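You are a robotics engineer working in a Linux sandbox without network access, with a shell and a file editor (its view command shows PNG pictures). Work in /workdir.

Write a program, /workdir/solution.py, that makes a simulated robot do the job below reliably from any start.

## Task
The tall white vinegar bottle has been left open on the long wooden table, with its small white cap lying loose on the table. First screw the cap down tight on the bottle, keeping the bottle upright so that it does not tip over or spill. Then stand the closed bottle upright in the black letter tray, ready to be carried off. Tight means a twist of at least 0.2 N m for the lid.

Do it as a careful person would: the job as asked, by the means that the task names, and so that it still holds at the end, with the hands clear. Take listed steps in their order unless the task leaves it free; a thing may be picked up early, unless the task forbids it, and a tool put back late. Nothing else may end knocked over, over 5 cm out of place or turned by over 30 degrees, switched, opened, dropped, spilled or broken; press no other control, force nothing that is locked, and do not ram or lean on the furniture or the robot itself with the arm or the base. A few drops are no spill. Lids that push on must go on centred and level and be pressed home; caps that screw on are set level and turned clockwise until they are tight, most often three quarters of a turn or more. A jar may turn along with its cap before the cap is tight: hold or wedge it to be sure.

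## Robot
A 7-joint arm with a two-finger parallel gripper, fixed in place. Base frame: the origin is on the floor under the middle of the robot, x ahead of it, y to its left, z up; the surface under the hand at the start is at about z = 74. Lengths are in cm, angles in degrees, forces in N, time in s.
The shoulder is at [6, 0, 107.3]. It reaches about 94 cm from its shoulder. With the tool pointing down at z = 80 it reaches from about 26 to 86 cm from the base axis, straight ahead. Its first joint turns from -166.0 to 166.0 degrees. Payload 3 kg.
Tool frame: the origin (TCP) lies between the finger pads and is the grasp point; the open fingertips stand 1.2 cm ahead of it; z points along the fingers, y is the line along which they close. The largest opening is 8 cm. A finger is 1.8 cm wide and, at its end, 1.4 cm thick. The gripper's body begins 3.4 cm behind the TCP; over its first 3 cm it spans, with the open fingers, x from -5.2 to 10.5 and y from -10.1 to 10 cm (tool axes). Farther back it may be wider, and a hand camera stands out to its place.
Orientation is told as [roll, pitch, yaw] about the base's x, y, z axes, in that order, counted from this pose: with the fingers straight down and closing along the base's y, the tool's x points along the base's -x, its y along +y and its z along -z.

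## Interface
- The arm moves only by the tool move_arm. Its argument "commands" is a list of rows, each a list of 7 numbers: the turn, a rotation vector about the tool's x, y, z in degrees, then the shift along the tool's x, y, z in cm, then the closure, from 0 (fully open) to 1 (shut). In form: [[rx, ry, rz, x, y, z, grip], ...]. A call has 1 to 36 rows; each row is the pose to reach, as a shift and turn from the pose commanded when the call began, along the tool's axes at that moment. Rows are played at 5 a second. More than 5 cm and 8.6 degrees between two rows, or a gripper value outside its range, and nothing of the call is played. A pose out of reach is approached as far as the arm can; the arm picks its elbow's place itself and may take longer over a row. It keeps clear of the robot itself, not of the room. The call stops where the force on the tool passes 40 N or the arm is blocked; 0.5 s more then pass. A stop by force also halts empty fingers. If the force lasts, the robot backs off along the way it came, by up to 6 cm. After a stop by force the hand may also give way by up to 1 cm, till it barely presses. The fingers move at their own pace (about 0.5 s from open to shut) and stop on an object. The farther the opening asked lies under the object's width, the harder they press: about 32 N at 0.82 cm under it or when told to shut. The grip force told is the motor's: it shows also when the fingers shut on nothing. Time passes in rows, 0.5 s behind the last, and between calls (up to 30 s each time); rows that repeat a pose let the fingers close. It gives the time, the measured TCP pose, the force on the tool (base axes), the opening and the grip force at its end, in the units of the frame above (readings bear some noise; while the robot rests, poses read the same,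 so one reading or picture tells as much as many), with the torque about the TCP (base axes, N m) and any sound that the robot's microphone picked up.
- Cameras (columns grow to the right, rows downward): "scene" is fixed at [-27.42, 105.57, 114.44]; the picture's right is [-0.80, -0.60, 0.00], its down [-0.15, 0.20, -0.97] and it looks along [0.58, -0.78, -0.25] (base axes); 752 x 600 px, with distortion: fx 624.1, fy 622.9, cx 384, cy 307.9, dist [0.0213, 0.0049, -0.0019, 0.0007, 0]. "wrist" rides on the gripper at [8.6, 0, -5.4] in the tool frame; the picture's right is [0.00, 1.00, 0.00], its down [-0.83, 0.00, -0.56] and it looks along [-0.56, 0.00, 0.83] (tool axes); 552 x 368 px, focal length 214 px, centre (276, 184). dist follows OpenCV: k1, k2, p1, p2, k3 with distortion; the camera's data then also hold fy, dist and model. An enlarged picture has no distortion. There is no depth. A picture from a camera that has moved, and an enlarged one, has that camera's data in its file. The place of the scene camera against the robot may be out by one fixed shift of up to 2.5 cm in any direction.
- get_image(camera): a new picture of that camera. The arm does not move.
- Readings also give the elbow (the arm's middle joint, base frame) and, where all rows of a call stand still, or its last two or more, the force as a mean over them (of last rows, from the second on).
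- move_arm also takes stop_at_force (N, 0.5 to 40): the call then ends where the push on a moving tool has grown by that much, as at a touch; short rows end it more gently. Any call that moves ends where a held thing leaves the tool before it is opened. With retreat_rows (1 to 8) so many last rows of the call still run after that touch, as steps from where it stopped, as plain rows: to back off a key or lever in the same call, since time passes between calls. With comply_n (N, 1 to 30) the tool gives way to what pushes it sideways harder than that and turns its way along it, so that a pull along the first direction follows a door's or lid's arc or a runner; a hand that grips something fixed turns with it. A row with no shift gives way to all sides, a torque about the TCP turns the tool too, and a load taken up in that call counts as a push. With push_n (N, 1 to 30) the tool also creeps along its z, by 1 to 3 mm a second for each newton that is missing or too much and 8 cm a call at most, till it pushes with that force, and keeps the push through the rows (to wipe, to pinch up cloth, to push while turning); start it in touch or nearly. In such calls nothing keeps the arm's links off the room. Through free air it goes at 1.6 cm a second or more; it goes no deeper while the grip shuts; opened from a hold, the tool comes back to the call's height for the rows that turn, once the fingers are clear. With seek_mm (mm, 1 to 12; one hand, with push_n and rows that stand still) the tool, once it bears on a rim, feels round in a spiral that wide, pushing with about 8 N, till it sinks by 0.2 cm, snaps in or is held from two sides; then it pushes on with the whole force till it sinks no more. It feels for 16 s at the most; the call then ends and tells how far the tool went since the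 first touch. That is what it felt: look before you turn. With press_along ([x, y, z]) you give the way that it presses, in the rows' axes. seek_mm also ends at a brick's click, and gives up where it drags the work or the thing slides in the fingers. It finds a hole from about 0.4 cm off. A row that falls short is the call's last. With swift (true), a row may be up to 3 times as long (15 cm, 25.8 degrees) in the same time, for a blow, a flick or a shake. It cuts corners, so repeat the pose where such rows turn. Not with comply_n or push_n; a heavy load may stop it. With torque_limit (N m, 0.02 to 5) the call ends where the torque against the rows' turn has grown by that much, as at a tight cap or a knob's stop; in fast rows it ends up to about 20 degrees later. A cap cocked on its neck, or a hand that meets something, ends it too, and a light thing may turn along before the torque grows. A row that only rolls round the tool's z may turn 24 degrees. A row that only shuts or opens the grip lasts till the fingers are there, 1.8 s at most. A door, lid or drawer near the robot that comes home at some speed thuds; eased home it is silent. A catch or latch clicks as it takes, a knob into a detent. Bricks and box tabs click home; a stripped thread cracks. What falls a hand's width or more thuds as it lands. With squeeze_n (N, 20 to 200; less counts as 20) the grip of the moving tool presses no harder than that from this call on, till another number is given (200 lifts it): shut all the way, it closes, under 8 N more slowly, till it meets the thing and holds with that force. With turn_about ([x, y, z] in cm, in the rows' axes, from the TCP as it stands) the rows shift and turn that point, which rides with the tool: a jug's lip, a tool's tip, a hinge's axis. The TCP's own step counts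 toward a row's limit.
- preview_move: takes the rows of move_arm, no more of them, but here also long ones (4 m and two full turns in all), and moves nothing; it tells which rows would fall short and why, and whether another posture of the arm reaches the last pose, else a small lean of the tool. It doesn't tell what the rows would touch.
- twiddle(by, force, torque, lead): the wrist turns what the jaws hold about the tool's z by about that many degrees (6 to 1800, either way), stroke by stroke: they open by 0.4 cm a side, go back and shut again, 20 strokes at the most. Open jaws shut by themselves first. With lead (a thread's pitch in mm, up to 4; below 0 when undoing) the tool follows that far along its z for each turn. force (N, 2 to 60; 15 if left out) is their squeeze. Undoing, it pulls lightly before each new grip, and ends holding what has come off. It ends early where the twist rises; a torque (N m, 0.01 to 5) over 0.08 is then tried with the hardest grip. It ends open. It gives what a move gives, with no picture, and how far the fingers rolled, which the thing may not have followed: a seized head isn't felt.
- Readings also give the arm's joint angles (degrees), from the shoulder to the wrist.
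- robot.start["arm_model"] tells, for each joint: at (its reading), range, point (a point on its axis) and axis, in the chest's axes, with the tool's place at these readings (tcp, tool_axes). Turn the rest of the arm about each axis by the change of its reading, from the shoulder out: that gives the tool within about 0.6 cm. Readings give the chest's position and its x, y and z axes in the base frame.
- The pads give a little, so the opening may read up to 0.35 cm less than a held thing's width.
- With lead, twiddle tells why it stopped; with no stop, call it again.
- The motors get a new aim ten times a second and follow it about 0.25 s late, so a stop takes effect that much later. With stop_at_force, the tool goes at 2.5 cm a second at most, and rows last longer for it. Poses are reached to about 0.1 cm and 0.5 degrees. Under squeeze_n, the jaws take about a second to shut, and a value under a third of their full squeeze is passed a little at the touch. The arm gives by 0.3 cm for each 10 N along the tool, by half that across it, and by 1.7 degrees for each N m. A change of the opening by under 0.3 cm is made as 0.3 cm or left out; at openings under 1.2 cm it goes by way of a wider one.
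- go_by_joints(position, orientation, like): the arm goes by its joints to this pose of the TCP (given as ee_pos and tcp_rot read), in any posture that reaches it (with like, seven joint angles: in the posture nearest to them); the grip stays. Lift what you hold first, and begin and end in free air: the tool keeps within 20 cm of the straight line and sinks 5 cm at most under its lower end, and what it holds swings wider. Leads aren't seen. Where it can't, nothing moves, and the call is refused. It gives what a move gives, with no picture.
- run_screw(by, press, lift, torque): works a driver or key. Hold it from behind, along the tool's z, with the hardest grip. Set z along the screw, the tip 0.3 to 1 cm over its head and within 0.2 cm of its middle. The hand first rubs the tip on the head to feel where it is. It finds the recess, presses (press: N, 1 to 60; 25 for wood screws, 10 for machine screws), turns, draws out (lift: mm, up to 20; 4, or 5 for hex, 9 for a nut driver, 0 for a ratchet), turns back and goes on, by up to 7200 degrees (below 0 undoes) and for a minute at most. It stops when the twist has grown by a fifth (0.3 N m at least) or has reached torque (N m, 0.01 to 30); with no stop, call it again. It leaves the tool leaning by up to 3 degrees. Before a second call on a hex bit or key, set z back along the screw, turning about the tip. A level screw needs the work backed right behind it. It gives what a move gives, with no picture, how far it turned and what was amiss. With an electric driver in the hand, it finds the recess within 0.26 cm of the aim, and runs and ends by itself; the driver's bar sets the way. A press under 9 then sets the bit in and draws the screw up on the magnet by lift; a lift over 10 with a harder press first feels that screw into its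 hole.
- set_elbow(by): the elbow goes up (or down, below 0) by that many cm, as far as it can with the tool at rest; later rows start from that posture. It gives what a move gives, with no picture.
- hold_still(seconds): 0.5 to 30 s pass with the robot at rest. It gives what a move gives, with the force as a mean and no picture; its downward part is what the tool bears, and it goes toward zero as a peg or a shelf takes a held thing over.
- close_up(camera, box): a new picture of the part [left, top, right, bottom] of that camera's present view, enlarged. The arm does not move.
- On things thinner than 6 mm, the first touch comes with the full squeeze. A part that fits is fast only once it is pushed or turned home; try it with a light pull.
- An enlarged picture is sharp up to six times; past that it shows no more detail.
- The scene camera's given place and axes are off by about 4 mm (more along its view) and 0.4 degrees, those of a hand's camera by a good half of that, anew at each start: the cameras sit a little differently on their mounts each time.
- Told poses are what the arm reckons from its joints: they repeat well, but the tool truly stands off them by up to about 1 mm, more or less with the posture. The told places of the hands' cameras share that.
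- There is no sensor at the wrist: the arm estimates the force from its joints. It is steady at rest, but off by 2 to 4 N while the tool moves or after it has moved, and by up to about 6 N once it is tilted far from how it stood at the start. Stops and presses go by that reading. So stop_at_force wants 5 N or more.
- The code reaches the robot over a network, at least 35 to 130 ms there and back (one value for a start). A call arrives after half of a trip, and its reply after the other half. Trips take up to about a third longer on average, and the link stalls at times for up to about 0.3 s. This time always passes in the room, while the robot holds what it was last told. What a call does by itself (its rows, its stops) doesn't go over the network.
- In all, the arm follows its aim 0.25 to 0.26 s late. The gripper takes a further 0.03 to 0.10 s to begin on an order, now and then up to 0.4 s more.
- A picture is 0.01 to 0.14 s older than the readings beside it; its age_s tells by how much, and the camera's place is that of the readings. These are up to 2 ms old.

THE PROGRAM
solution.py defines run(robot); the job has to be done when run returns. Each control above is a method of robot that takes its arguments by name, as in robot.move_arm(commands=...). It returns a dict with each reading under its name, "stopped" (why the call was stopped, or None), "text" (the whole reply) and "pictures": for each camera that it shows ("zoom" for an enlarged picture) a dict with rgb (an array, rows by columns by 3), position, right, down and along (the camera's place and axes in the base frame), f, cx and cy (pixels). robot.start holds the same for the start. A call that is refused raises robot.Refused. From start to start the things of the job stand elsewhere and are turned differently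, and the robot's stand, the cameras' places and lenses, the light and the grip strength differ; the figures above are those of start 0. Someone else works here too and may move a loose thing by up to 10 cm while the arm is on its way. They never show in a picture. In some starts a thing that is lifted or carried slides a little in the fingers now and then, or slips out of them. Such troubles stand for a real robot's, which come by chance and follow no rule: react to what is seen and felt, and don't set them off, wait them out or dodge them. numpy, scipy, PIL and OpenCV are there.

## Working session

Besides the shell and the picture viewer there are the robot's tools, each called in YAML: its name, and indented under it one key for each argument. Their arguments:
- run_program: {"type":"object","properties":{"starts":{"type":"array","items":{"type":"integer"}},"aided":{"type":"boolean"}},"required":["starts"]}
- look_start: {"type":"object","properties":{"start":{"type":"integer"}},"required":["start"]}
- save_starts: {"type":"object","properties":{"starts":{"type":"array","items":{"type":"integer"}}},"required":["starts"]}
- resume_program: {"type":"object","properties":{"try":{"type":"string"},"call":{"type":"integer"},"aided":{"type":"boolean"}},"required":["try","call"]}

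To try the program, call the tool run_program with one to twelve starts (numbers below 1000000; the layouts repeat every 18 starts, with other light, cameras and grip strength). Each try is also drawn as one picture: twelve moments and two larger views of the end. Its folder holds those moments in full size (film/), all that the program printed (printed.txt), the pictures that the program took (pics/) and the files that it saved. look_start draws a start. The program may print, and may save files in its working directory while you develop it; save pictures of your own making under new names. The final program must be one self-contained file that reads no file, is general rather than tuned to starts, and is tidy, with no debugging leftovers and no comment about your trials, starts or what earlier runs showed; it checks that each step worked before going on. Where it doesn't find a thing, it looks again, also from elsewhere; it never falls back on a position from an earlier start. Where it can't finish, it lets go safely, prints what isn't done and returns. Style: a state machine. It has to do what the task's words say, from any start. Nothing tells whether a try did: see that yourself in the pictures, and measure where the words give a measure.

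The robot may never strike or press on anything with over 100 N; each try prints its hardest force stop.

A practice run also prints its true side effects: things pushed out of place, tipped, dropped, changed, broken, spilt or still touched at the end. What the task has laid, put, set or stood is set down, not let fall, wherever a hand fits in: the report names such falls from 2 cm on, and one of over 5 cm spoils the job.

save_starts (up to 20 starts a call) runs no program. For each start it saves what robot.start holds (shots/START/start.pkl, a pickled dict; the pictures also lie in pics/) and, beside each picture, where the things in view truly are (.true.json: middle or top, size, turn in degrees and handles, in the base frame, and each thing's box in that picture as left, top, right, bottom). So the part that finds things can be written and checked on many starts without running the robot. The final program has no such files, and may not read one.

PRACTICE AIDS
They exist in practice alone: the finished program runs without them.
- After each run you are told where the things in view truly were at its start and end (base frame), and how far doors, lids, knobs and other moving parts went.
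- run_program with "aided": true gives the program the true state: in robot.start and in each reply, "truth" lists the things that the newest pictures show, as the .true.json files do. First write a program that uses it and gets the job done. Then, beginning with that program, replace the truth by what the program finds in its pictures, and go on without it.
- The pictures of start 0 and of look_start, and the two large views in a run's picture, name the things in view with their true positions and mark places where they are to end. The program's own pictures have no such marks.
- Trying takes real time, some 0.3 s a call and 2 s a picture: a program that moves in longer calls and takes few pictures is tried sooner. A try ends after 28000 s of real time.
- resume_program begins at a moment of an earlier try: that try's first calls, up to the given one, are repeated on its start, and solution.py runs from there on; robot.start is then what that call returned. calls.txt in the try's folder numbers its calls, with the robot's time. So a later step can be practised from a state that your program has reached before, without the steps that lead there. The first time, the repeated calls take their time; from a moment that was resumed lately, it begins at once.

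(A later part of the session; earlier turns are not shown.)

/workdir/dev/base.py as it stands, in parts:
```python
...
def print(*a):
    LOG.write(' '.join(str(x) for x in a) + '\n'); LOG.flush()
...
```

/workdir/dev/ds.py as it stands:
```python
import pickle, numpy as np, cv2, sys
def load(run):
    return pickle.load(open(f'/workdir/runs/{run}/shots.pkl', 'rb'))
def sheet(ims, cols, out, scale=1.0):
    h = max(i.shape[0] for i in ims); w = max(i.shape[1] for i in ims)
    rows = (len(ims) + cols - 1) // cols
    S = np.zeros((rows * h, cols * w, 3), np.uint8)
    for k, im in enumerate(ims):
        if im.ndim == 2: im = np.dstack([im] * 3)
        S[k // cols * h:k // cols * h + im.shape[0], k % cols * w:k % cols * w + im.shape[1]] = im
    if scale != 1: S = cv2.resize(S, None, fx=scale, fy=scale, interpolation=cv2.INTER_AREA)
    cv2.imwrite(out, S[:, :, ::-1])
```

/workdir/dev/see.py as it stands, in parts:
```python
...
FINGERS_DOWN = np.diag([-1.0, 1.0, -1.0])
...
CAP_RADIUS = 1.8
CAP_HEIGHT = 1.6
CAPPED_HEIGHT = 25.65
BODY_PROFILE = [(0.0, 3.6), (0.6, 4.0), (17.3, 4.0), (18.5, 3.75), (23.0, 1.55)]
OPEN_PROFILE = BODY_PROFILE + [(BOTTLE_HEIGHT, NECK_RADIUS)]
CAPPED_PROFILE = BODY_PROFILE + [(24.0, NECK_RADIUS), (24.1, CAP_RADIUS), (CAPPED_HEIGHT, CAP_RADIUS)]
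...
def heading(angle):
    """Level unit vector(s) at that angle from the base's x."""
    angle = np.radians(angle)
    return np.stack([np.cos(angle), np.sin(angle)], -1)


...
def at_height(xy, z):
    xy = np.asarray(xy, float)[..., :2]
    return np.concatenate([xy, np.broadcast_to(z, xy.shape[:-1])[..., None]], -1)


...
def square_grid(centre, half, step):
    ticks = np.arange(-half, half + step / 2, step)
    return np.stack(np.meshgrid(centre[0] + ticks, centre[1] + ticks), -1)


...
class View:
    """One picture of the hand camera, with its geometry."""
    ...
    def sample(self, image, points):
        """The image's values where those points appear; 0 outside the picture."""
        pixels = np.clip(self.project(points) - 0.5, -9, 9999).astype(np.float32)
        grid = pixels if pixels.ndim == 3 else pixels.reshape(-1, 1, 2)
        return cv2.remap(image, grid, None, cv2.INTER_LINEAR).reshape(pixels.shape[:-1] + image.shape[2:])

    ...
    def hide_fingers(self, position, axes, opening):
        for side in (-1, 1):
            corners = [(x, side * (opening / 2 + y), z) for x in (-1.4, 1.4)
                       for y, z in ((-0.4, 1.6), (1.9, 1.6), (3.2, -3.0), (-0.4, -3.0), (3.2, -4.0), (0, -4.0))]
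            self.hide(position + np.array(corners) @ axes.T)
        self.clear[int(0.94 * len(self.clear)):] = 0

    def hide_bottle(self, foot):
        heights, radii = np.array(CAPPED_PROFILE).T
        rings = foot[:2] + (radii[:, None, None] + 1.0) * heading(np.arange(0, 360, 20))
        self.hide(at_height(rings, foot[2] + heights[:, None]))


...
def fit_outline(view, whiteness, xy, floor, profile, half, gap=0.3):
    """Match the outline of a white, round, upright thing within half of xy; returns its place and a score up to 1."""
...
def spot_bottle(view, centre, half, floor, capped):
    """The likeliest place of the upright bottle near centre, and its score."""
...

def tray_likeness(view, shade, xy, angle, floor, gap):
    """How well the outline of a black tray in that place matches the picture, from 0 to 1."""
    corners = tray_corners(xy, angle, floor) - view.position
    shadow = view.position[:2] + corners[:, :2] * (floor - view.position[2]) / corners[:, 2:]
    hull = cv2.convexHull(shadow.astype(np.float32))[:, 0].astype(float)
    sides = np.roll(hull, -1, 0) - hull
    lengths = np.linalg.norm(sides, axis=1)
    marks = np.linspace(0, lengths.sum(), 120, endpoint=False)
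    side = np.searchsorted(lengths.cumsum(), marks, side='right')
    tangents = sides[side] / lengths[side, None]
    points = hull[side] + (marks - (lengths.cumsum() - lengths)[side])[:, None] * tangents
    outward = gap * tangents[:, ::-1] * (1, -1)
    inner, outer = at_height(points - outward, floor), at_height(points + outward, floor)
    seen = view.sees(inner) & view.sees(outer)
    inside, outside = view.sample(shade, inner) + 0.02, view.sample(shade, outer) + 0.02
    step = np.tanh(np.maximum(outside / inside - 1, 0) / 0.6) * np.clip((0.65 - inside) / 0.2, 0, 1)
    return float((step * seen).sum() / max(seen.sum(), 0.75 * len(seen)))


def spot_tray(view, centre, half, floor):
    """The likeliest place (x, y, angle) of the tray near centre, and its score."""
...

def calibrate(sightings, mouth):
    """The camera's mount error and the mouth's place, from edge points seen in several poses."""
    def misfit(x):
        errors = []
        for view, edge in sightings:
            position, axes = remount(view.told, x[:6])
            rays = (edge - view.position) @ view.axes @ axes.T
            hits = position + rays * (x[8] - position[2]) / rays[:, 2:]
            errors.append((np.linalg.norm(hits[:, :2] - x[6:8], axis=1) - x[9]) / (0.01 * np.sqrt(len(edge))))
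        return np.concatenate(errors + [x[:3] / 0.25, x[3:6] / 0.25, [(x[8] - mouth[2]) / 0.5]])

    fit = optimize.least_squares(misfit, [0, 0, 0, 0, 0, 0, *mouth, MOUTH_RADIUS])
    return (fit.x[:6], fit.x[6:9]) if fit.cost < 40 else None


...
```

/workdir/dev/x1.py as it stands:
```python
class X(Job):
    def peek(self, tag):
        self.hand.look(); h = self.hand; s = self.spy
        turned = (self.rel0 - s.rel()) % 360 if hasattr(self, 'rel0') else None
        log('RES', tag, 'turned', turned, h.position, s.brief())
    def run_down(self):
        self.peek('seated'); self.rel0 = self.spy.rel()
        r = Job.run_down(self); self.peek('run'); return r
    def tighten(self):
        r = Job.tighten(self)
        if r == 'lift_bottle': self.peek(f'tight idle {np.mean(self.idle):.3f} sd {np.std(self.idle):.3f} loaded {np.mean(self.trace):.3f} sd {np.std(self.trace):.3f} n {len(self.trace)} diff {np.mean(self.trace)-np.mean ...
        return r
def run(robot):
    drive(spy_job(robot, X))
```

View /workdir/dev/v1.png

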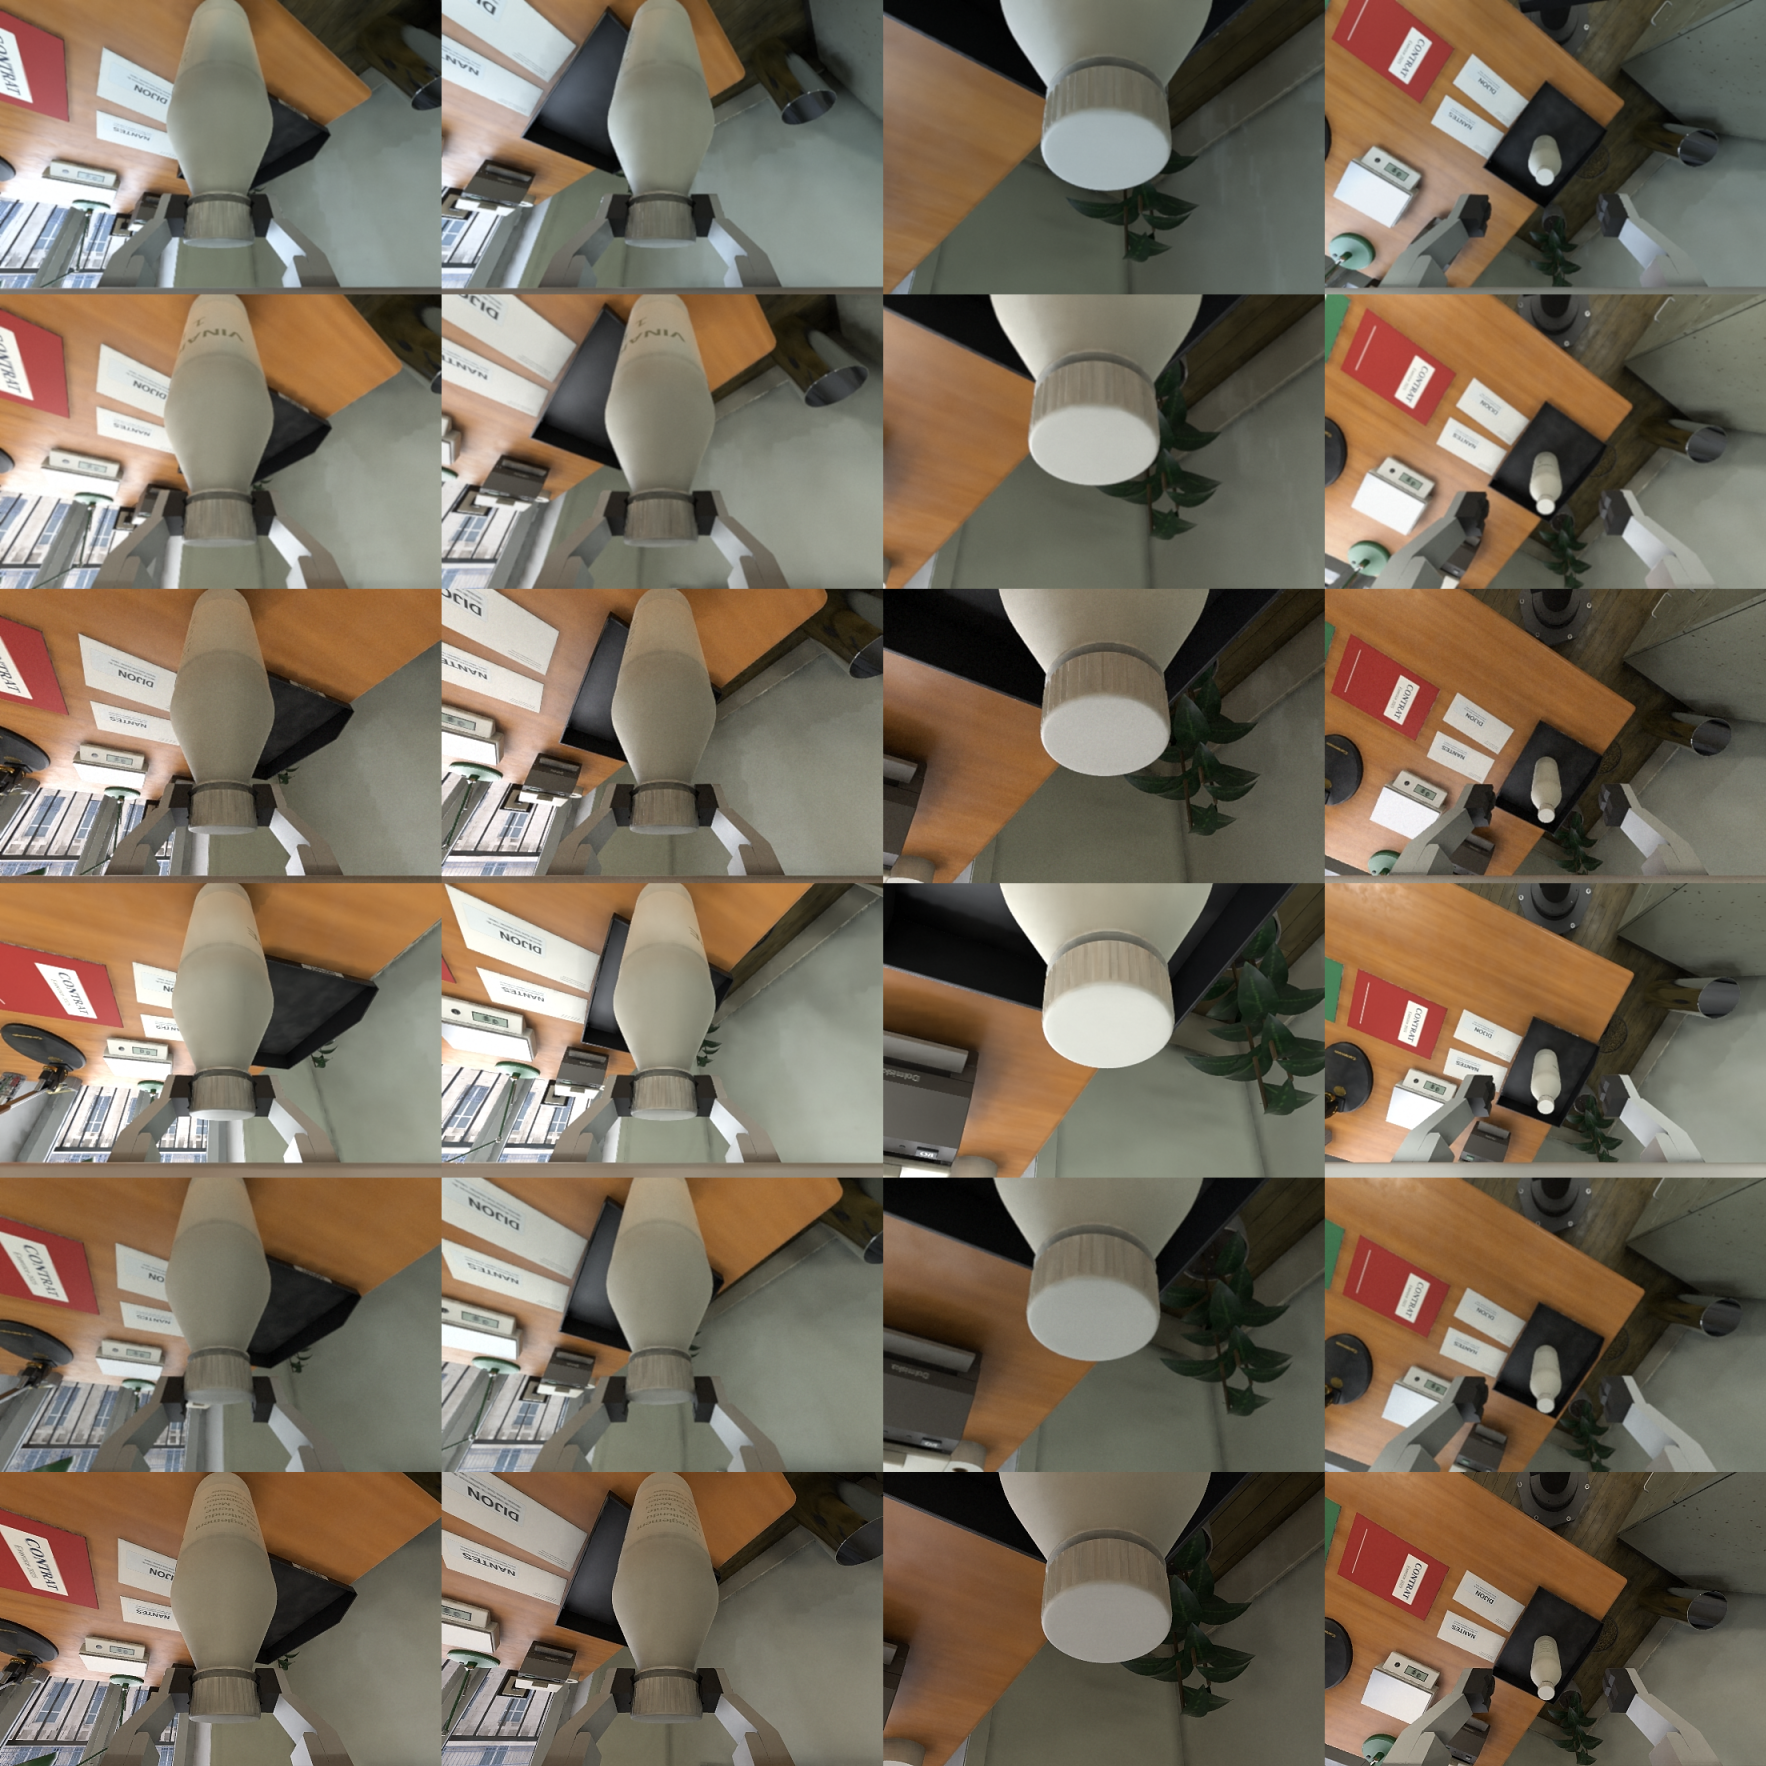

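```bash
cd /workdir/dev; python - <<'E'
s=open('see.py').read()
s=s.replace('''def tray_likeness(view, shade, xy, angle, floor, gap):
    """How well the outline of a black tray in that place matches the picture, from 0 to 1."""''','''def tray_likeness(view, shade, xy, angle, floor, gap, share=0.75):
    """How well the outline of a black tray in that place matches the picture, from 0 to 1.

    It is marked down where less than that share of the outline is in view.
    """''')
s=s.replace("max(seen.sum(), 0.75 * len(seen)))","max(seen.sum(), share * len(seen)))")
s=s.replace('''def calibrate(''','''def find_held_foot(view, expected):
    """The height of the foot of the closed bottle in the hand, which may have slid below the expected place."""
    heights = expected[2] + np.arange(-2.4, 0.5, 0.15)
    white = np.ones_like(view.pale)
    scores = [fit_outline(view, white, expected[:2], height, CAPPED_PROFILE[2:], 0.2, 0.15)[1] for height in heights]
    return heights[np.argmax(scores)]


def calibrate(''')
open('see.py','w').write(s)
E
cat > v7.py <<'E'
from ds import *
import time
exec(open('see.py').read())
np.set_printoptions(precision=2, suppress=True, linewidth=200)
def mk(s):
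    v=View(s['pic'],s['told'],s['mount']); p=np.array(s['last']['ee_pos']); A=Rotation.from_euler('xyz',s['last']['tcp_rot'],degrees=True).as_matrix()@FINGERS_DOWN
    v.hide_fingers(p,A,s['last']['opening']); return v,p,{t['name']:t for t in s['truth']}
for st in range(18,30):
    S=load(f'018_start{st}'); out=[]
    for s in [s for s in S if s['state']=='carry']:
        v,p,T=mk(s); b=T['white vinegar bottle']; t=T['outgoing tray']
        t0=time.time(); f=find_held_foot(v,at_height(p,p[2]-24.55)); dt=time.time()-t0
        v.hide_bottle(at_height(p,f)); shade=cv2.GaussianBlur(v.bright,(0,0),1.5)
        c=np.array(t['centre'][:2]); ang=t['yaw']+90
        L=lambda d:tray_likeness(v,shade,c+d,ang,s['table'],1.2,0.3)
        out.append(f"dz{f-b['foot_top_z'][0]:+.2f} T{L(0):.2f}/{min(L(0.7*heading(a)) for a in range(0,360,45)):.2f}/{max(L(r*heading(a)) for a in range(0,360,30) for r in (3,5,8)):.2f}")
    s=[s for s in S if s['state']=='verify'][1]; v,p,T=mk(s); b=np.array(T['white vinegar bottle']['centre']); t=T['outgoing tray']
    xy,sc=spot_bottle(v,p,55,s['table'],True); v.hide_bottle(at_height(b,74)); tr,ts=spot_tray(v,p,60,s['table'])
    s=[s for s in S if s['state']=='lift_bottle'][0]; v,p,T=mk(s); b2=np.array(T['white vinegar bottle']['centre']); xy2,sc2=spot_bottle(v,p,55,s['table'],True)
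    print(st,' | '.join(out),f'|| B{sc:.2f}',xy-b[:2],f'T{ts:.2f}',tr-[*t['centre'][:2],t['yaw']+90],f'B2 {sc2:.2f}',xy2-b2[:2],round(dt,2))
E
python v7.py
```

```text
18 dz-0.04 T0.86/0.80/0.51 | dz-2.28 T0.86/0.66/0.53 | dz-1.69 T0.96/0.72/0.61 || B1.00 [0.07 0.16] T0.97 [ 0.27 -0.19 -0.06] B2 0.98 [-0.04  0.09] 0.24
19 dz-2.52 T1.00/0.94/0.59 | dz-2.55 T0.90/0.73/0.55 | dz-2.39 T0.96/0.67/0.70 || B1.00 [0.1  0.31] T0.98 [ 0.12 -0.21 -0.37] B2 0.97 [ 0.26 -0.16] 0.23
20 dz-1.45 T0.99/0.88/0.57 | dz-1.38 T0.94/0.76/0.62 | dz-2.27 T0.96/0.89/0.83 || B1.00 [0.14 0.23] T0.93 [ 0.34 -0.17 -0.35] B2 0.97 [0.15 0.06] 0.22
21 dz+0.06 T0.98/0.92/0.67 | dz-0.27 T0.81/0.55/0.65 | dz-0.43 T0.96/0.74/0.71 || B1.00 [0.01 0.21] T0.95 [-0.15 -0.13 -1.05] B2 0.85 [-0.18  0.08] 0.21
22 dz+0.06 T0.94/0.71/0.81 | dz-1.30 T0.94/0.76/0.72 | dz-1.99 T0.95/0.68/0.86 || B1.00 [0.02 0.23] T0.95 [-0.03 -0.21 -1.42] B2 0.90 [0.18 0.34] 0.21
23 dz-0.55 T0.99/0.93/0.63 | dz-2.38 T0.96/0.86/0.65 | dz-1.67 T0.97/0.85/0.58 || B1.00 [0.01 0.34] T0.97 [ 0.27  0.05 -0.06] B2 0.60 [-33.96  47.07] 0.24
24 dz-0.39 T1.00/0.95/0.59 | dz-2.43 T0.96/0.75/0.61 | dz-2.42 T0.96/0.84/0.75 || B1.00 [0.08 0.38] T0.91 [ 0.1  -0.18  0.17] B2 0.98 [-0.07 -0.09] 0.21
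25 dz+0.28 T0.98/0.77/0.61 | dz+0.28 T0.80/0.54/0.63 | dz-0.25 T0.92/0.68/0.62 || B1.00 [0.15 0.11] T0.95 [ 0.24 -0.41 -0.72] B2 0.54 [-28.35  50.38] 0.21
26 dz+0.26 T0.99/0.89/0.58 | dz+0.03 T0.93/0.76/0.57 | dz+0.08 T0.97/0.68/0.76 || B1.00 [0.21 0.32] T0.98 [0.28 0.1  0.26] B2 0.96 [ 0.06 -0.05] 0.22
27 dz-0.35 T0.89/0.80/0.51 | dz-2.23 T0.91/0.84/0.54 | dz-2.35 T0.97/0.76/0.74 || B1.00 [0.07 0.34] T0.98 [ 0.03 -0.28 -0.24] B2 0.86 [-0.    0.01] 0.2
28 dz+0.11 T0.99/0.93/0.60 | dz-1.49 T0.96/0.82/0.76 | dz-2.44 T0.97/0.74/0.73 || B1.00 [0.36 0.28] T0.99 [ 0.33 -0.13 -0.71] B2 0.58 [-24.54  50.92] 0.23
29 dz+0.02 T0.84/0.49/0.64 | dz-2.19 T0.96/0.70/0.63 | dz-1.48 T0.97/0.66/0.57 || B1.00 [0.16 0.02] T0.97 [ 0.24 -0.46  0.07] B2 0.79 [0.26 0.14] 0.24
```

```bash
cd /workdir/dev; cat > v8.py <<'E'
from ds import *
exec(open('see.py').read())
exec(open('v7.py').read().split('for st in')[0].split('np.set_print')[1].split('\n',1)[1])
ims=[]
for st in range(18,30):
    S=load(f'018_start{st}'); row=[]
    for s in [s for s in S if s['state']=='carry']:
        v,p,T=mk(s); top=T['lid']['foot_top_z'][1]
        zs=np.arange(1,-4.5,-0.025); d=v.position[:2]-p[:2]; a=np.degrees(np.arctan2(d[1],d[0]))
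        pts=at_height(p[:2]+1.8*heading(a+np.linspace(-50,50,45))[None].repeat(len(zs),0),(top+zs)[:,None])
        im=np.clip(v.sample(v.rgb,pts),0,255).astype(np.uint8); im[[40,104],:6]=(255,0,0); row.append(im)
    ims.append(np.hstack(row))
sheet(ims,6,'v1.png',2)
E
python v8.py
```

```text
(no output)
```

View /workdir/dev/v1.png

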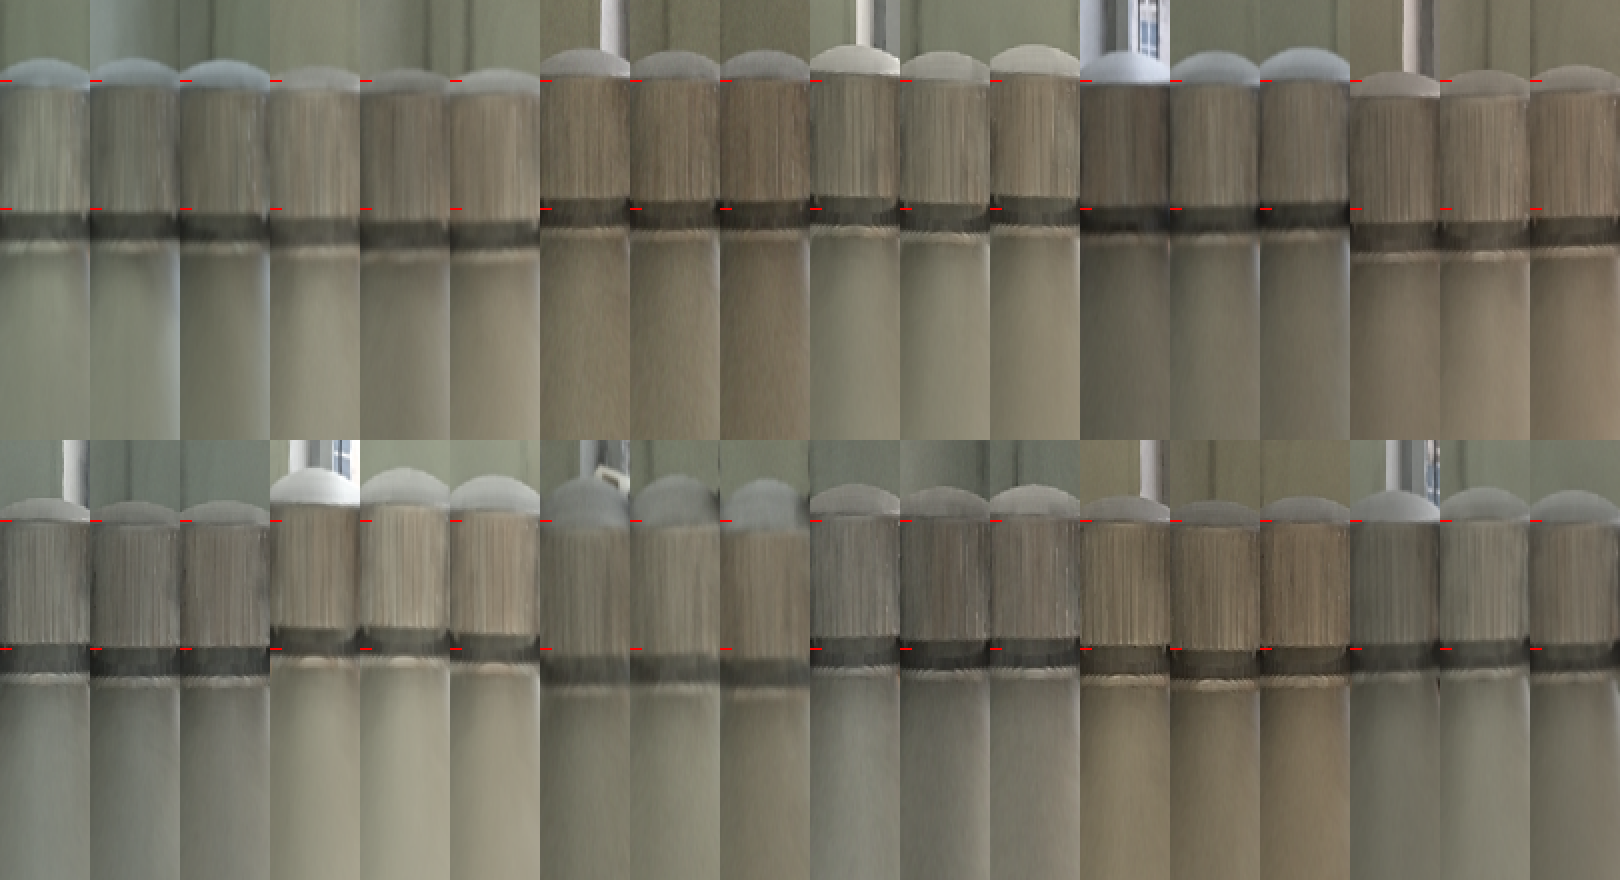

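```bash
cd /workdir/dev; python - <<'E'
s=open('see.py').read()
a=s.index('def find_held_foot('); b=s.index('def calibrate(')
s=s[:a]+'''def find_held_foot(view, expected):
    """How high the foot of the closed bottle in the hand is, told by the dark gap under its cap."""
    toward = view.position[:2] - expected[:2]
    side = expected[:2] + CAP_RADIUS * heading(np.degrees(np.arctan2(toward[1], toward[0])) + np.arange(-30, 31, 5))
    heights = expected[2] + np.arange(-2.5, 0.8, 0.05)[:, None]
    below, gap, above = (view.sample(view.bright, at_height(side + 0 * heights[..., None], heights + GAP_HEIGHT + up))
                         for up in (-0.4, 0.0, 0.35))
    darkness = (np.minimum(below, above) / (gap + 0.02)).mean(1)
    return float(heights[ndimage.gaussian_filter1d(darkness, 2).argmax(), 0])


def tray_has_moved(view, tray, floor):
    """Does the part of the tray that is in view match clearly better somewhere else?"""
    shade = cv2.GaussianBlur(view.bright, (0, 0), 1.5)
    shifts = square_grid((0, 0), 11, 1.0).reshape(-1, 2)
    scores = np.array([tray_likeness(view, shade, tray[:2] + shift, tray[2], floor, 1.2, 0.3) for shift in shifts])
    return scores.max() > scores[np.linalg.norm(shifts, axis=1) < 1.5].max() + 0.08


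'''+s[b:]
s=s.replace("CAPPED_HEIGHT = 25.65\n","CAPPED_HEIGHT = 25.65\nGAP_HEIGHT = 23.88\n")
open('see.py','w').write(s)
E
cat > v7b.py <<'E'
from ds import *
import time
exec(open('see.py').read())
exec(open('v7.py').read().split('for st in')[0].split('np.set_print')[1].split('\n',1)[1])
rng=np.random.default_rng(0)
for st in range(18,30):
    S=load(f'018_start{st}'); out=[]
    for s in [s for s in S if s['state']=='carry']:
        v,p,T=mk(s); b=T['white vinegar bottle']; t=T['outgoing tray']
        f=find_held_foot(v,at_height(p,p[2]-24.55))
        v.hide_bottle(at_height(p,f))
        c=np.array([*t['centre'][:2],t['yaw']+90])
        t0=time.time()
        fa=sum(tray_has_moved(v,c+rng.normal(0,[.4,.4,.8]),s['table']) for _ in range(4)); dt=(time.time()-t0)/4
        de=sum(tray_has_moved(v,c+[*(rng.uniform(4,10)*heading(rng.uniform(0,360))),0],s['table']) for _ in range(4))
        out.append(f"dz{f-b['foot_top_z'][0]-(s['table']-74):+.2f} false{fa} hit{de}")
    print(st,' | '.join(out),round(dt,2))
E
python v7b.py
```

```text
18 dz+0.12 false0 hit4 | dz+0.13 false0 hit4 | dz+0.07 false0 hit4 0.15
19 dz+0.14 false0 hit4 | dz+0.06 false0 hit4 | dz+0.07 false0 hit4 0.15
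20 dz-0.04 false0 hit4 | dz+0.03 false0 hit4 | dz+0.04 false0 hit4 0.15
21 dz+0.03 false0 hit4 | dz+0.20 false0 hit4 | dz+0.14 false0 hit4 0.15
22 dz+0.06 false0 hit4 | dz+0.05 false1 hit4 | dz+0.11 false0 hit4 0.18
23 dz+0.05 false0 hit4 | dz+0.17 false0 hit4 | dz+0.08 false0 hit4 0.15
24 dz+0.07 false0 hit4 | dz+0.13 false0 hit4 | dz+0.14 false0 hit4 0.15
25 dz+0.17 false0 hit4 | dz+0.12 false0 hit3 | dz+0.09 false0 hit4 0.14
26 dz+0.13 false0 hit4 | dz+0.05 false0 hit4 | dz+0.10 false0 hit4 0.15
27 dz+0.03 false0 hit4 | dz+0.10 false0 hit4 | dz+0.13 false0 hit4 0.15
28 dz+0.18 false0 hit4 | dz+0.18 false0 hit4 | dz+0.13 false0 hit4 0.15
29 dz+0.01 false0 hit4 | dz+0.05 false0 hit4 | dz-0.04 false0 hit4 0.15
```

```bash
cd /workdir/dev; wc -l see.py act.py harness.py x1.py; cat see.py
```

```text
  352 see.py
  507 act.py
   58 harness.py
   14 x1.py
  931 total
"""Screw the loose cap onto the vinegar bottle, then stand the bottle in the letter tray.

A state machine (class Job) does the work; things are found with the hand camera alone.
Lengths are in cm, angles in degrees, forces in N and twists in N m.
"""
import cv2
import numpy as np
from scipy import ndimage, optimize
from scipy.spatial.transform import Rotation

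# The robot.
SHOULDER = np.array([6.0, 0.0])
FINGERS_DOWN = np.diag([-1.0, 1.0, -1.0])
UP = np.array([0.0, 0.0, 1.0])
FULL_OPENING = 8.0
FINGERTIP = 1.2

# The things. Profiles list (height, radius).
TABLE_Z = 74.0
BOTTLE_HEIGHT = 25.3
BOTTLE_RADIUS = 4.0
NECK_RADIUS = 1.52
MOUTH_RADIUS = 1.37
CAP_RADIUS = 1.8
CAP_HEIGHT = 1.6
CAPPED_HEIGHT = 25.65
GAP_HEIGHT = 23.88
BODY_PROFILE = [(0.0, 3.6), (0.6, 4.0), (17.3, 4.0), (18.5, 3.75), (23.0, 1.55)]
OPEN_PROFILE = BODY_PROFILE + [(BOTTLE_HEIGHT, NECK_RADIUS)]
CAPPED_PROFILE = BODY_PROFILE + [(24.0, NECK_RADIUS), (24.1, CAP_RADIUS), (CAPPED_HEIGHT, CAP_RADIUS)]
TRAY_HALF = np.array([12.8, 17.0])
TRAY_WALL = 6.0
TRAY_FLOOR = 0.4
TRAY_LIP = 2.4
TRAY_BEVEL = 7.0


# ---------------------------------------------------------------- geometry

def heading(angle):
    """Level unit vector(s) at that angle from the base's x."""
    angle = np.radians(angle)
    return np.stack([np.cos(angle), np.sin(angle)], -1)


def bearing(xy):
    """Direction of a place, seen from the shoulder."""
    return float(np.degrees(np.arctan2(xy[1] - SHOULDER[1], xy[0] - SHOULDER[0])))


def reach(xy):
    return np.linalg.norm(np.asarray(xy)[..., :2] - SHOULDER, axis=-1)


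def at_height(xy, z):
    xy = np.asarray(xy, float)[..., :2]
    return np.concatenate([xy, np.broadcast_to(z, xy.shape[:-1])[..., None]], -1)


def tool_axes(yaw, lean=0.0):
    """Fingers down; a lean above 0 swings them toward the camera's side."""
    return (Rotation.from_euler('z', yaw, degrees=True).as_matrix() @ FINGERS_DOWN
            @ Rotation.from_euler('y', lean, degrees=True).as_matrix())


def square_grid(centre, half, step):
    ticks = np.arange(-half, half + step / 2, step)
    return np.stack(np.meshgrid(centre[0] + ticks, centre[1] + ticks), -1)


def distance_to_segment(points, start, end):
    span = end - start
    along = np.clip((points - start) @ span / max(span @ span, 1e-9), 0, 1)
    return np.linalg.norm(points - start - along[..., None] * span, axis=-1)


def peaks(score, floor, spacing, count):
    """Indices of the highest local maxima."""
    found = np.argwhere((score == ndimage.maximum_filter(score, spacing)) & (score > floor))
    return sorted(map(tuple, found), key=lambda index: -score[index])[:count]


# ---------------------------------------------------------------- seeing

def remount(pose, mount):
    """A told camera pose, corrected by a shift and a turn along the camera's own axes."""
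    position, axes = pose
    return position + axes @ mount[:3], axes @ Rotation.from_rotvec(mount[3:], degrees=True).as_matrix()


class View:
    """One picture of the hand camera, with its geometry."""

    def __init__(self, picture, told, mount):
        self.rgb = np.asarray(picture['rgb'], np.float32)
        self.focal = picture['f']
        self.middle = np.array([picture['cx'], picture['cy']])
        self.told = told
        self.position, self.axes = remount(told, mount)
        high, low = self.rgb.max(2), self.rgb.min(2)
        self.white_level = np.percentile(high, 85)
        self.bright = high / self.white_level
        self.pale = (1.5 * low - 0.5 * high) / self.white_level
        self.clear = np.ones(high.shape, np.float32)

    def project(self, points):
        local = (points - self.position) @ self.axes
        return self.middle + self.focal * local[..., :2] / np.maximum(local[..., 2:], 0.1)

    def sample(self, image, points):
        """The image's values where those points appear; 0 outside the picture."""
        pixels = np.clip(self.project(points) - 0.5, -9, 9999).astype(np.float32)
        grid = pixels if pixels.ndim == 3 else pixels.reshape(-1, 1, 2)
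        return cv2.remap(image, grid, None, cv2.INTER_LINEAR).reshape(pixels.shape[:-1] + image.shape[2:])

    def sees(self, points):
        return self.sample(self.clear, points) > 0.99

    def hide(self, points):
        """Leave out the part of the picture that a convex thing covers."""
        pixels = np.clip(self.project(np.reshape(points, (-1, 3))), -2000, 2000).astype(np.int32)
        cv2.fillConvexPoly(self.clear, cv2.convexHull(pixels), 0.0)

    def hide_fingers(self, position, axes, opening):
        for side in (-1, 1):
            corners = [(x, side * (opening / 2 + y), z) for x in (-1.4, 1.4)
                       for y, z in ((-0.4, 1.6), (1.9, 1.6), (3.2, -3.0), (-0.4, -3.0), (3.2, -4.0), (0, -4.0))]
            self.hide(position + np.array(corners) @ axes.T)
        self.clear[int(0.94 * len(self.clear)):] = 0

    def hide_bottle(self, foot):
        heights, radii = np.array(CAPPED_PROFILE).T
        rings = foot[:2] + (radii[:, None, None] + 1.0) * heading(np.arange(0, 360, 20))
        self.hide(at_height(rings, foot[2] + heights[:, None]))


def find_circles(view, image, centre, half, z, radius, cells, count):
    """Places and scores (up to 1) of level circles at height z that are brighter inside."""
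    step = radius / cells
    grid = at_height(square_grid(centre, half + 1.5 * radius, step), z)
    plan = cv2.GaussianBlur(view.sample(image, grid), (0, 0), 0.8)
    seen = cv2.erode(view.sees(grid).astype(np.float32), np.ones((5, 5)))
    slope_y, slope_x = np.gradient(plan)
    weight = seen / (np.hypot(slope_x, slope_y) + 0.012)
    offsets = square_grid((0, 0), cells + 2, 1)
    span = np.linalg.norm(offsets, axis=-1)
    ring = np.exp(-0.5 * ((span - cells) / 0.6) ** 2)
    inward = -offsets * (ring / ring.sum() / np.maximum(span, 1))[..., None]
    score = cv2.filter2D(slope_x * weight, -1, inward[..., 0]) + cv2.filter2D(slope_y * weight, -1, inward[..., 1])
    score[np.linalg.norm(grid[..., :2] - centre[:2], axis=-1) > half] = 0
    return [(grid[index][:2], float(score[index])) for index in peaks(score, 0.2, 7, count)]


def trace_circle(view, image, centre, z, radius, slack):
    """Fit a level circle that is brighter inside; returns its centre, radius and clear edge points."""
    rays = heading(np.arange(0, 360, 4))
    for width in (slack, 0.7 * slack):
        spans = radius + np.linspace(-width, width, 41)
        points = at_height(centre + spans[None, :, None] * rays[:, None], z)
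        fall = -ndimage.gaussian_filter1d(view.sample(image, points), 3, axis=1, order=1, mode='nearest')
        mass = np.maximum(fall, 1e-9) ** 2 * (np.abs(np.arange(41) - fall.argmax(1)[:, None]) <= 5)
        edge = centre + (mass @ spans / mass.sum(1))[:, None] * rays
        fit = optimize.least_squares(lambda c: np.linalg.norm(edge - c[:2], axis=1) - c[2],
                                     [*centre, radius], loss='cauchy', f_scale=0.015)
        centre, radius = fit.x[:2], fit.x[2]
    return centre, radius, at_height(edge[(np.abs(fit.fun) < 0.03) & (fall.max(1) > 0.003)], z)


def fit_outline(view, whiteness, xy, floor, profile, half, gap=0.3):
    """Match the outline of a white, round, upright thing within half of xy; returns its place and a score up to 1."""
    levels = np.linspace(profile[0][0], profile[-1][0], 40)
    radii = np.interp(levels, *np.array(profile).T)
    scale = (view.position[2] - floor) / (view.position[2] - floor - levels)
    centres = view.position[:2] + (xy - view.position[:2]) * scale[:, None]
    normals = np.tile(heading(np.arange(0, 360, 6)), (len(levels), 1))
    level = np.repeat(np.arange(len(levels)), 60)
    shadow = centres[level] + (radii * scale)[level, None] * normals
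    outline = (np.linalg.norm(shadow[:, None] - centres, axis=-1) - radii * scale).min(1) > -0.03
    normals, level = normals[outline], level[outline]
    places = square_grid(xy, half, half / 6).reshape(-1, 1, 2)
    inner, outer = (at_height(places + (radii[level, None] + offset) * normals, floor + levels[level])
                    for offset in (-gap, gap))
    seen = view.sees(inner) & view.sees(outer)
    contrast = np.linalg.norm(view.sample(view.rgb, inner) - view.sample(view.rgb, outer), axis=-1) / view.white_level
    white = np.maximum(view.sample(whiteness, inner), levels[level] > BODY_PROFILE[-1][0])
    score = (np.tanh(contrast / 0.15) * white * seen).sum(1) / np.maximum(seen.sum(1), 0.8 * len(level))
    return places[score.argmax(), 0], float(score.max())


def spot_bottle(view, centre, half, floor, capped):
    """The likeliest place of the upright bottle near centre, and its score."""
    whiteness = np.clip((view.pale - 0.15) / 0.2, 0, 1)
    step = 0.5
    grid = square_grid(centre, half + 6, step)
    span = np.linalg.norm(square_grid((0, 0), 6, step), axis=-1)
    filled, framed = [], []
    for level, radius in ((2, 4.0), (7, 4.0), (12, 4.0), (17, 4.0), (20, 3.0)):
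        points = at_height(grid, floor + level)
        plan = np.where(view.sees(points), view.sample(whiteness, points), 0.5)
        for means, region in ((filled, span < radius - 0.5), (framed, np.abs(span - radius - 1) < 0.6)):
            means.append(cv2.filter2D(plan, -1, region / region.sum()))
    score = np.mean(filled, 0) * np.min(filled, 0) * (1 - 0.8 * np.mean(framed, 0))
    score[np.linalg.norm(grid - centre[:2], axis=-1) > half] = 0
    profile = CAPPED_PROFILE if capped else OPEN_PROFILE
    fits = [fit_outline(view, whiteness, grid[index], floor, profile, 2.4) for index in peaks(score, 0.1, 7, 15)]
    if not fits:
        return None, 0.0
    return fit_outline(view, whiteness, max(fits, key=lambda found: found[1])[0], floor, profile, 0.6)


def spot_cap(view, centre, half, floor):
    """The likeliest place of the loose cap near centre, and its score."""
    top = floor + CAP_HEIGHT
    disc = square_grid((0, 0), 0.9, 0.3).reshape(-1, 2)
    best = (None, 0.0)
    for xy, score in find_circles(view, view.pale, centre, half, top, CAP_RADIUS, 7, 12):
        face = view.sample(view.pale, at_height(xy + disc, top))
        around = view.sample(view.pale, at_height(xy + 3.2 * heading(np.arange(0, 360, 15)), floor))
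        score *= np.clip(face.min() / 0.4, 0, 1) * np.clip(0.7 + face.min() - np.median(around), 0, 1)
        if score > best[1]:
            best = (xy, float(score))
    return best


def tray_corners(xy, angle, floor):
    """The tray's corners in space; angle is the way from its open front to its back."""
    across, along = TRAY_HALF
    side = [(-along, 0), (-along, TRAY_LIP), (TRAY_BEVEL - along, TRAY_WALL), (along, TRAY_WALL), (along, 0)]
    return np.array([[*(xy + s * across * heading(angle + 90) + d * heading(angle)), floor + h]
                     for s in (-1, 1) for d, h in side])


def tray_likeness(view, shade, xy, angle, floor, gap, share=0.75):
    """How well the outline of a black tray in that place matches the picture, from 0 to 1.

    It is marked down where less than that share of the outline is in view.
    """
    corners = tray_corners(xy, angle, floor) - view.position
    shadow = view.position[:2] + corners[:, :2] * (floor - view.position[2]) / corners[:, 2:]
    hull = cv2.convexHull(shadow.astype(np.float32))[:, 0].astype(float)
    sides = np.roll(hull, -1, 0) - hull
    lengths = np.linalg.norm(sides, axis=1)
    marks = np.linspace(0, lengths.sum(), 120, endpoint=False)
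    side = np.searchsorted(lengths.cumsum(), marks, side='right')
    tangents = sides[side] / lengths[side, None]
    points = hull[side] + (marks - (lengths.cumsum() - lengths)[side])[:, None] * tangents
    outward = gap * tangents[:, ::-1] * (1, -1)
    inner, outer = at_height(points - outward, floor), at_height(points + outward, floor)
    seen = view.sees(inner) & view.sees(outer)
    inside, outside = view.sample(shade, inner) + 0.02, view.sample(shade, outer) + 0.02
    step = np.tanh(np.maximum(outside / inside - 1, 0) / 0.6) * np.clip((0.65 - inside) / 0.2, 0, 1)
    return float((step * seen).sum() / max(seen.sum(), share * len(seen)))


def spot_tray(view, centre, half, floor):
    """The likeliest place (x, y, angle) of the tray near centre, and its score."""
    grid = at_height(square_grid(centre, half + 25, 1.0), floor + TRAY_WALL / 2)
    seen = view.sees(grid).astype(np.float32)
    black = view.sample(np.clip((0.48 - view.bright) / 0.15, 0, 1), grid) * seen
    offsets = square_grid((0, 0), 25, 1)
    allowed = (np.linalg.norm(grid[..., :2] - centre[:2], axis=-1) <= half) & (reach(grid) > 40)

    def mean_over(region):
        kernel = (region / region.sum()).astype(np.float32)
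        cover = cv2.filter2D(seen, -1, kernel, borderType=cv2.BORDER_CONSTANT)
        return cv2.filter2D(black, -1, kernel, borderType=cv2.BORDER_CONSTANT) / np.maximum(cover, 0.01), cover

    def rough_fit(angle):
        margin = (np.abs(offsets @ heading([angle + 90, angle]).T) - TRAY_HALF).max(-1)
        inside, cover = mean_over(margin < 0)
        outside, _ = mean_over((margin > 1) & (margin < 4))
        score = (inside ** 2 - outside) * allowed * (cover > 0.5)
        index = np.unravel_index(score.argmax(), score.shape)
        return np.array([*grid[index][:2], angle]), score[index]

    def fine_fit(pose):
        for gap in (2.0, 0.7):
            shade = cv2.GaussianBlur(view.bright, (0, 0), 1.2 * gap)
            simplex = pose + np.vstack([np.zeros(3), np.diag([gap, gap, 2 * gap])])
            fit = optimize.minimize(lambda p: -tray_likeness(view, shade, p[:2], p[2], floor, gap), pose,
                                    method='Nelder-Mead', options=dict(initial_simplex=simplex, xatol=0.1, fatol=0.01))
            pose = fit.x
        return pose, -fit.fun

    first, fill = max(map(rough_fit, range(0, 180, 6)), key=lambda found: found[1])
    if fill < 0.25:
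        return None, 0.0
    guesses = [pose + (0, 0, turn) for pose in (first, rough_fit(first[2] + 90)[0]) for turn in (0, -180)]
    return max(map(fine_fit, guesses), key=lambda found: found[1])


def find_mouth(view, guess, slack):
    """The open mouth near guess (x, y, z): its centre and edge points, or None."""
    for xy, _ in find_circles(view, -view.bright, guess, slack, guess[2], MOUTH_RADIUS, 30, 3):
        xy, radius, edge = trace_circle(view, -view.bright, xy, guess[2], MOUTH_RADIUS, 0.14)
        if len(edge) > 50 and abs(radius - MOUTH_RADIUS) < 0.12:
            return at_height(xy, guess[2]), edge
    return None


def find_top(view, guess, slack):
    """The middle of the cap's top on the bottle near guess (x, y, z), and its score."""
    profile = [(-CAP_HEIGHT, CAP_RADIUS), (0.0, CAP_RADIUS)]
    whiteness = np.clip((view.pale - 0.1) / 0.15, 0, 1)
    xy = guess[:2]
    for half, gap in ((slack, 0.2), (0.3, 0.1), (0.1, 0.07)):
        xy, score = fit_outline(view, whiteness, xy, guess[2], profile, half, gap)
    return xy, score


def find_held_foot(view, expected):
    """How high the foot of the closed bottle in the hand is, told by the dark gap under its cap."""
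    toward = view.position[:2] - expected[:2]
    side = expected[:2] + CAP_RADIUS * heading(np.degrees(np.arctan2(toward[1], toward[0])) + np.arange(-30, 31, 5))
    heights = expected[2] + np.arange(-2.5, 0.8, 0.05)[:, None]
    below, gap, above = (view.sample(view.bright, at_height(side + 0 * heights[..., None], heights + GAP_HEIGHT + up))
                         for up in (-0.4, 0.0, 0.35))
    darkness = (np.minimum(below, above) / (gap + 0.02)).mean(1)
    return float(heights[ndimage.gaussian_filter1d(darkness, 2).argmax(), 0])


def tray_has_moved(view, tray, floor):
    """Does the part of the tray that is in view match clearly better somewhere else?"""
    shade = cv2.GaussianBlur(view.bright, (0, 0), 1.5)
    shifts = square_grid((0, 0), 11, 1.0).reshape(-1, 2)
    scores = np.array([tray_likeness(view, shade, tray[:2] + shift, tray[2], floor, 1.2, 0.3) for shift in shifts])
    return scores.max() > scores[np.linalg.norm(shifts, axis=1) < 1.5].max() + 0.08


def calibrate(sightings, mouth):
    """The camera's mount error and the mouth's place, from edge points seen in several poses."""
    def misfit(x):
        errors = []
        for view, edge in sightings:
            position, axes = remount(view.told, x[:6])
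            rays = (edge - view.position) @ view.axes @ axes.T
            hits = position + rays * (x[8] - position[2]) / rays[:, 2:]
            errors.append((np.linalg.norm(hits[:, :2] - x[6:8], axis=1) - x[9]) / (0.01 * np.sqrt(len(edge))))
        return np.concatenate(errors + [x[:3] / 0.25, x[3:6] / 0.25, [(x[8] - mouth[2]) / 0.5]])

    fit = optimize.least_squares(misfit, [0, 0, 0, 0, 0, 0, *mouth, MOUTH_RADIUS])
    return (fit.x[:6], fit.x[6:9]) if fit.cost < 40 else None


def is_bare_wood(views, points):
    """For each point: does any of the views show the bare table there?"""
    wood = np.zeros(points.shape[:-1], bool)
    for view in views:
        red, green, blue = np.moveaxis(view.sample(view.rgb, points), -1, 0)
        wood |= (view.sees(points) & (red > 0.65 * view.white_level) & (blue < 0.62 * red)
                 & (green > 0.5 * red) & (green < 0.85 * red))
    return wood
```

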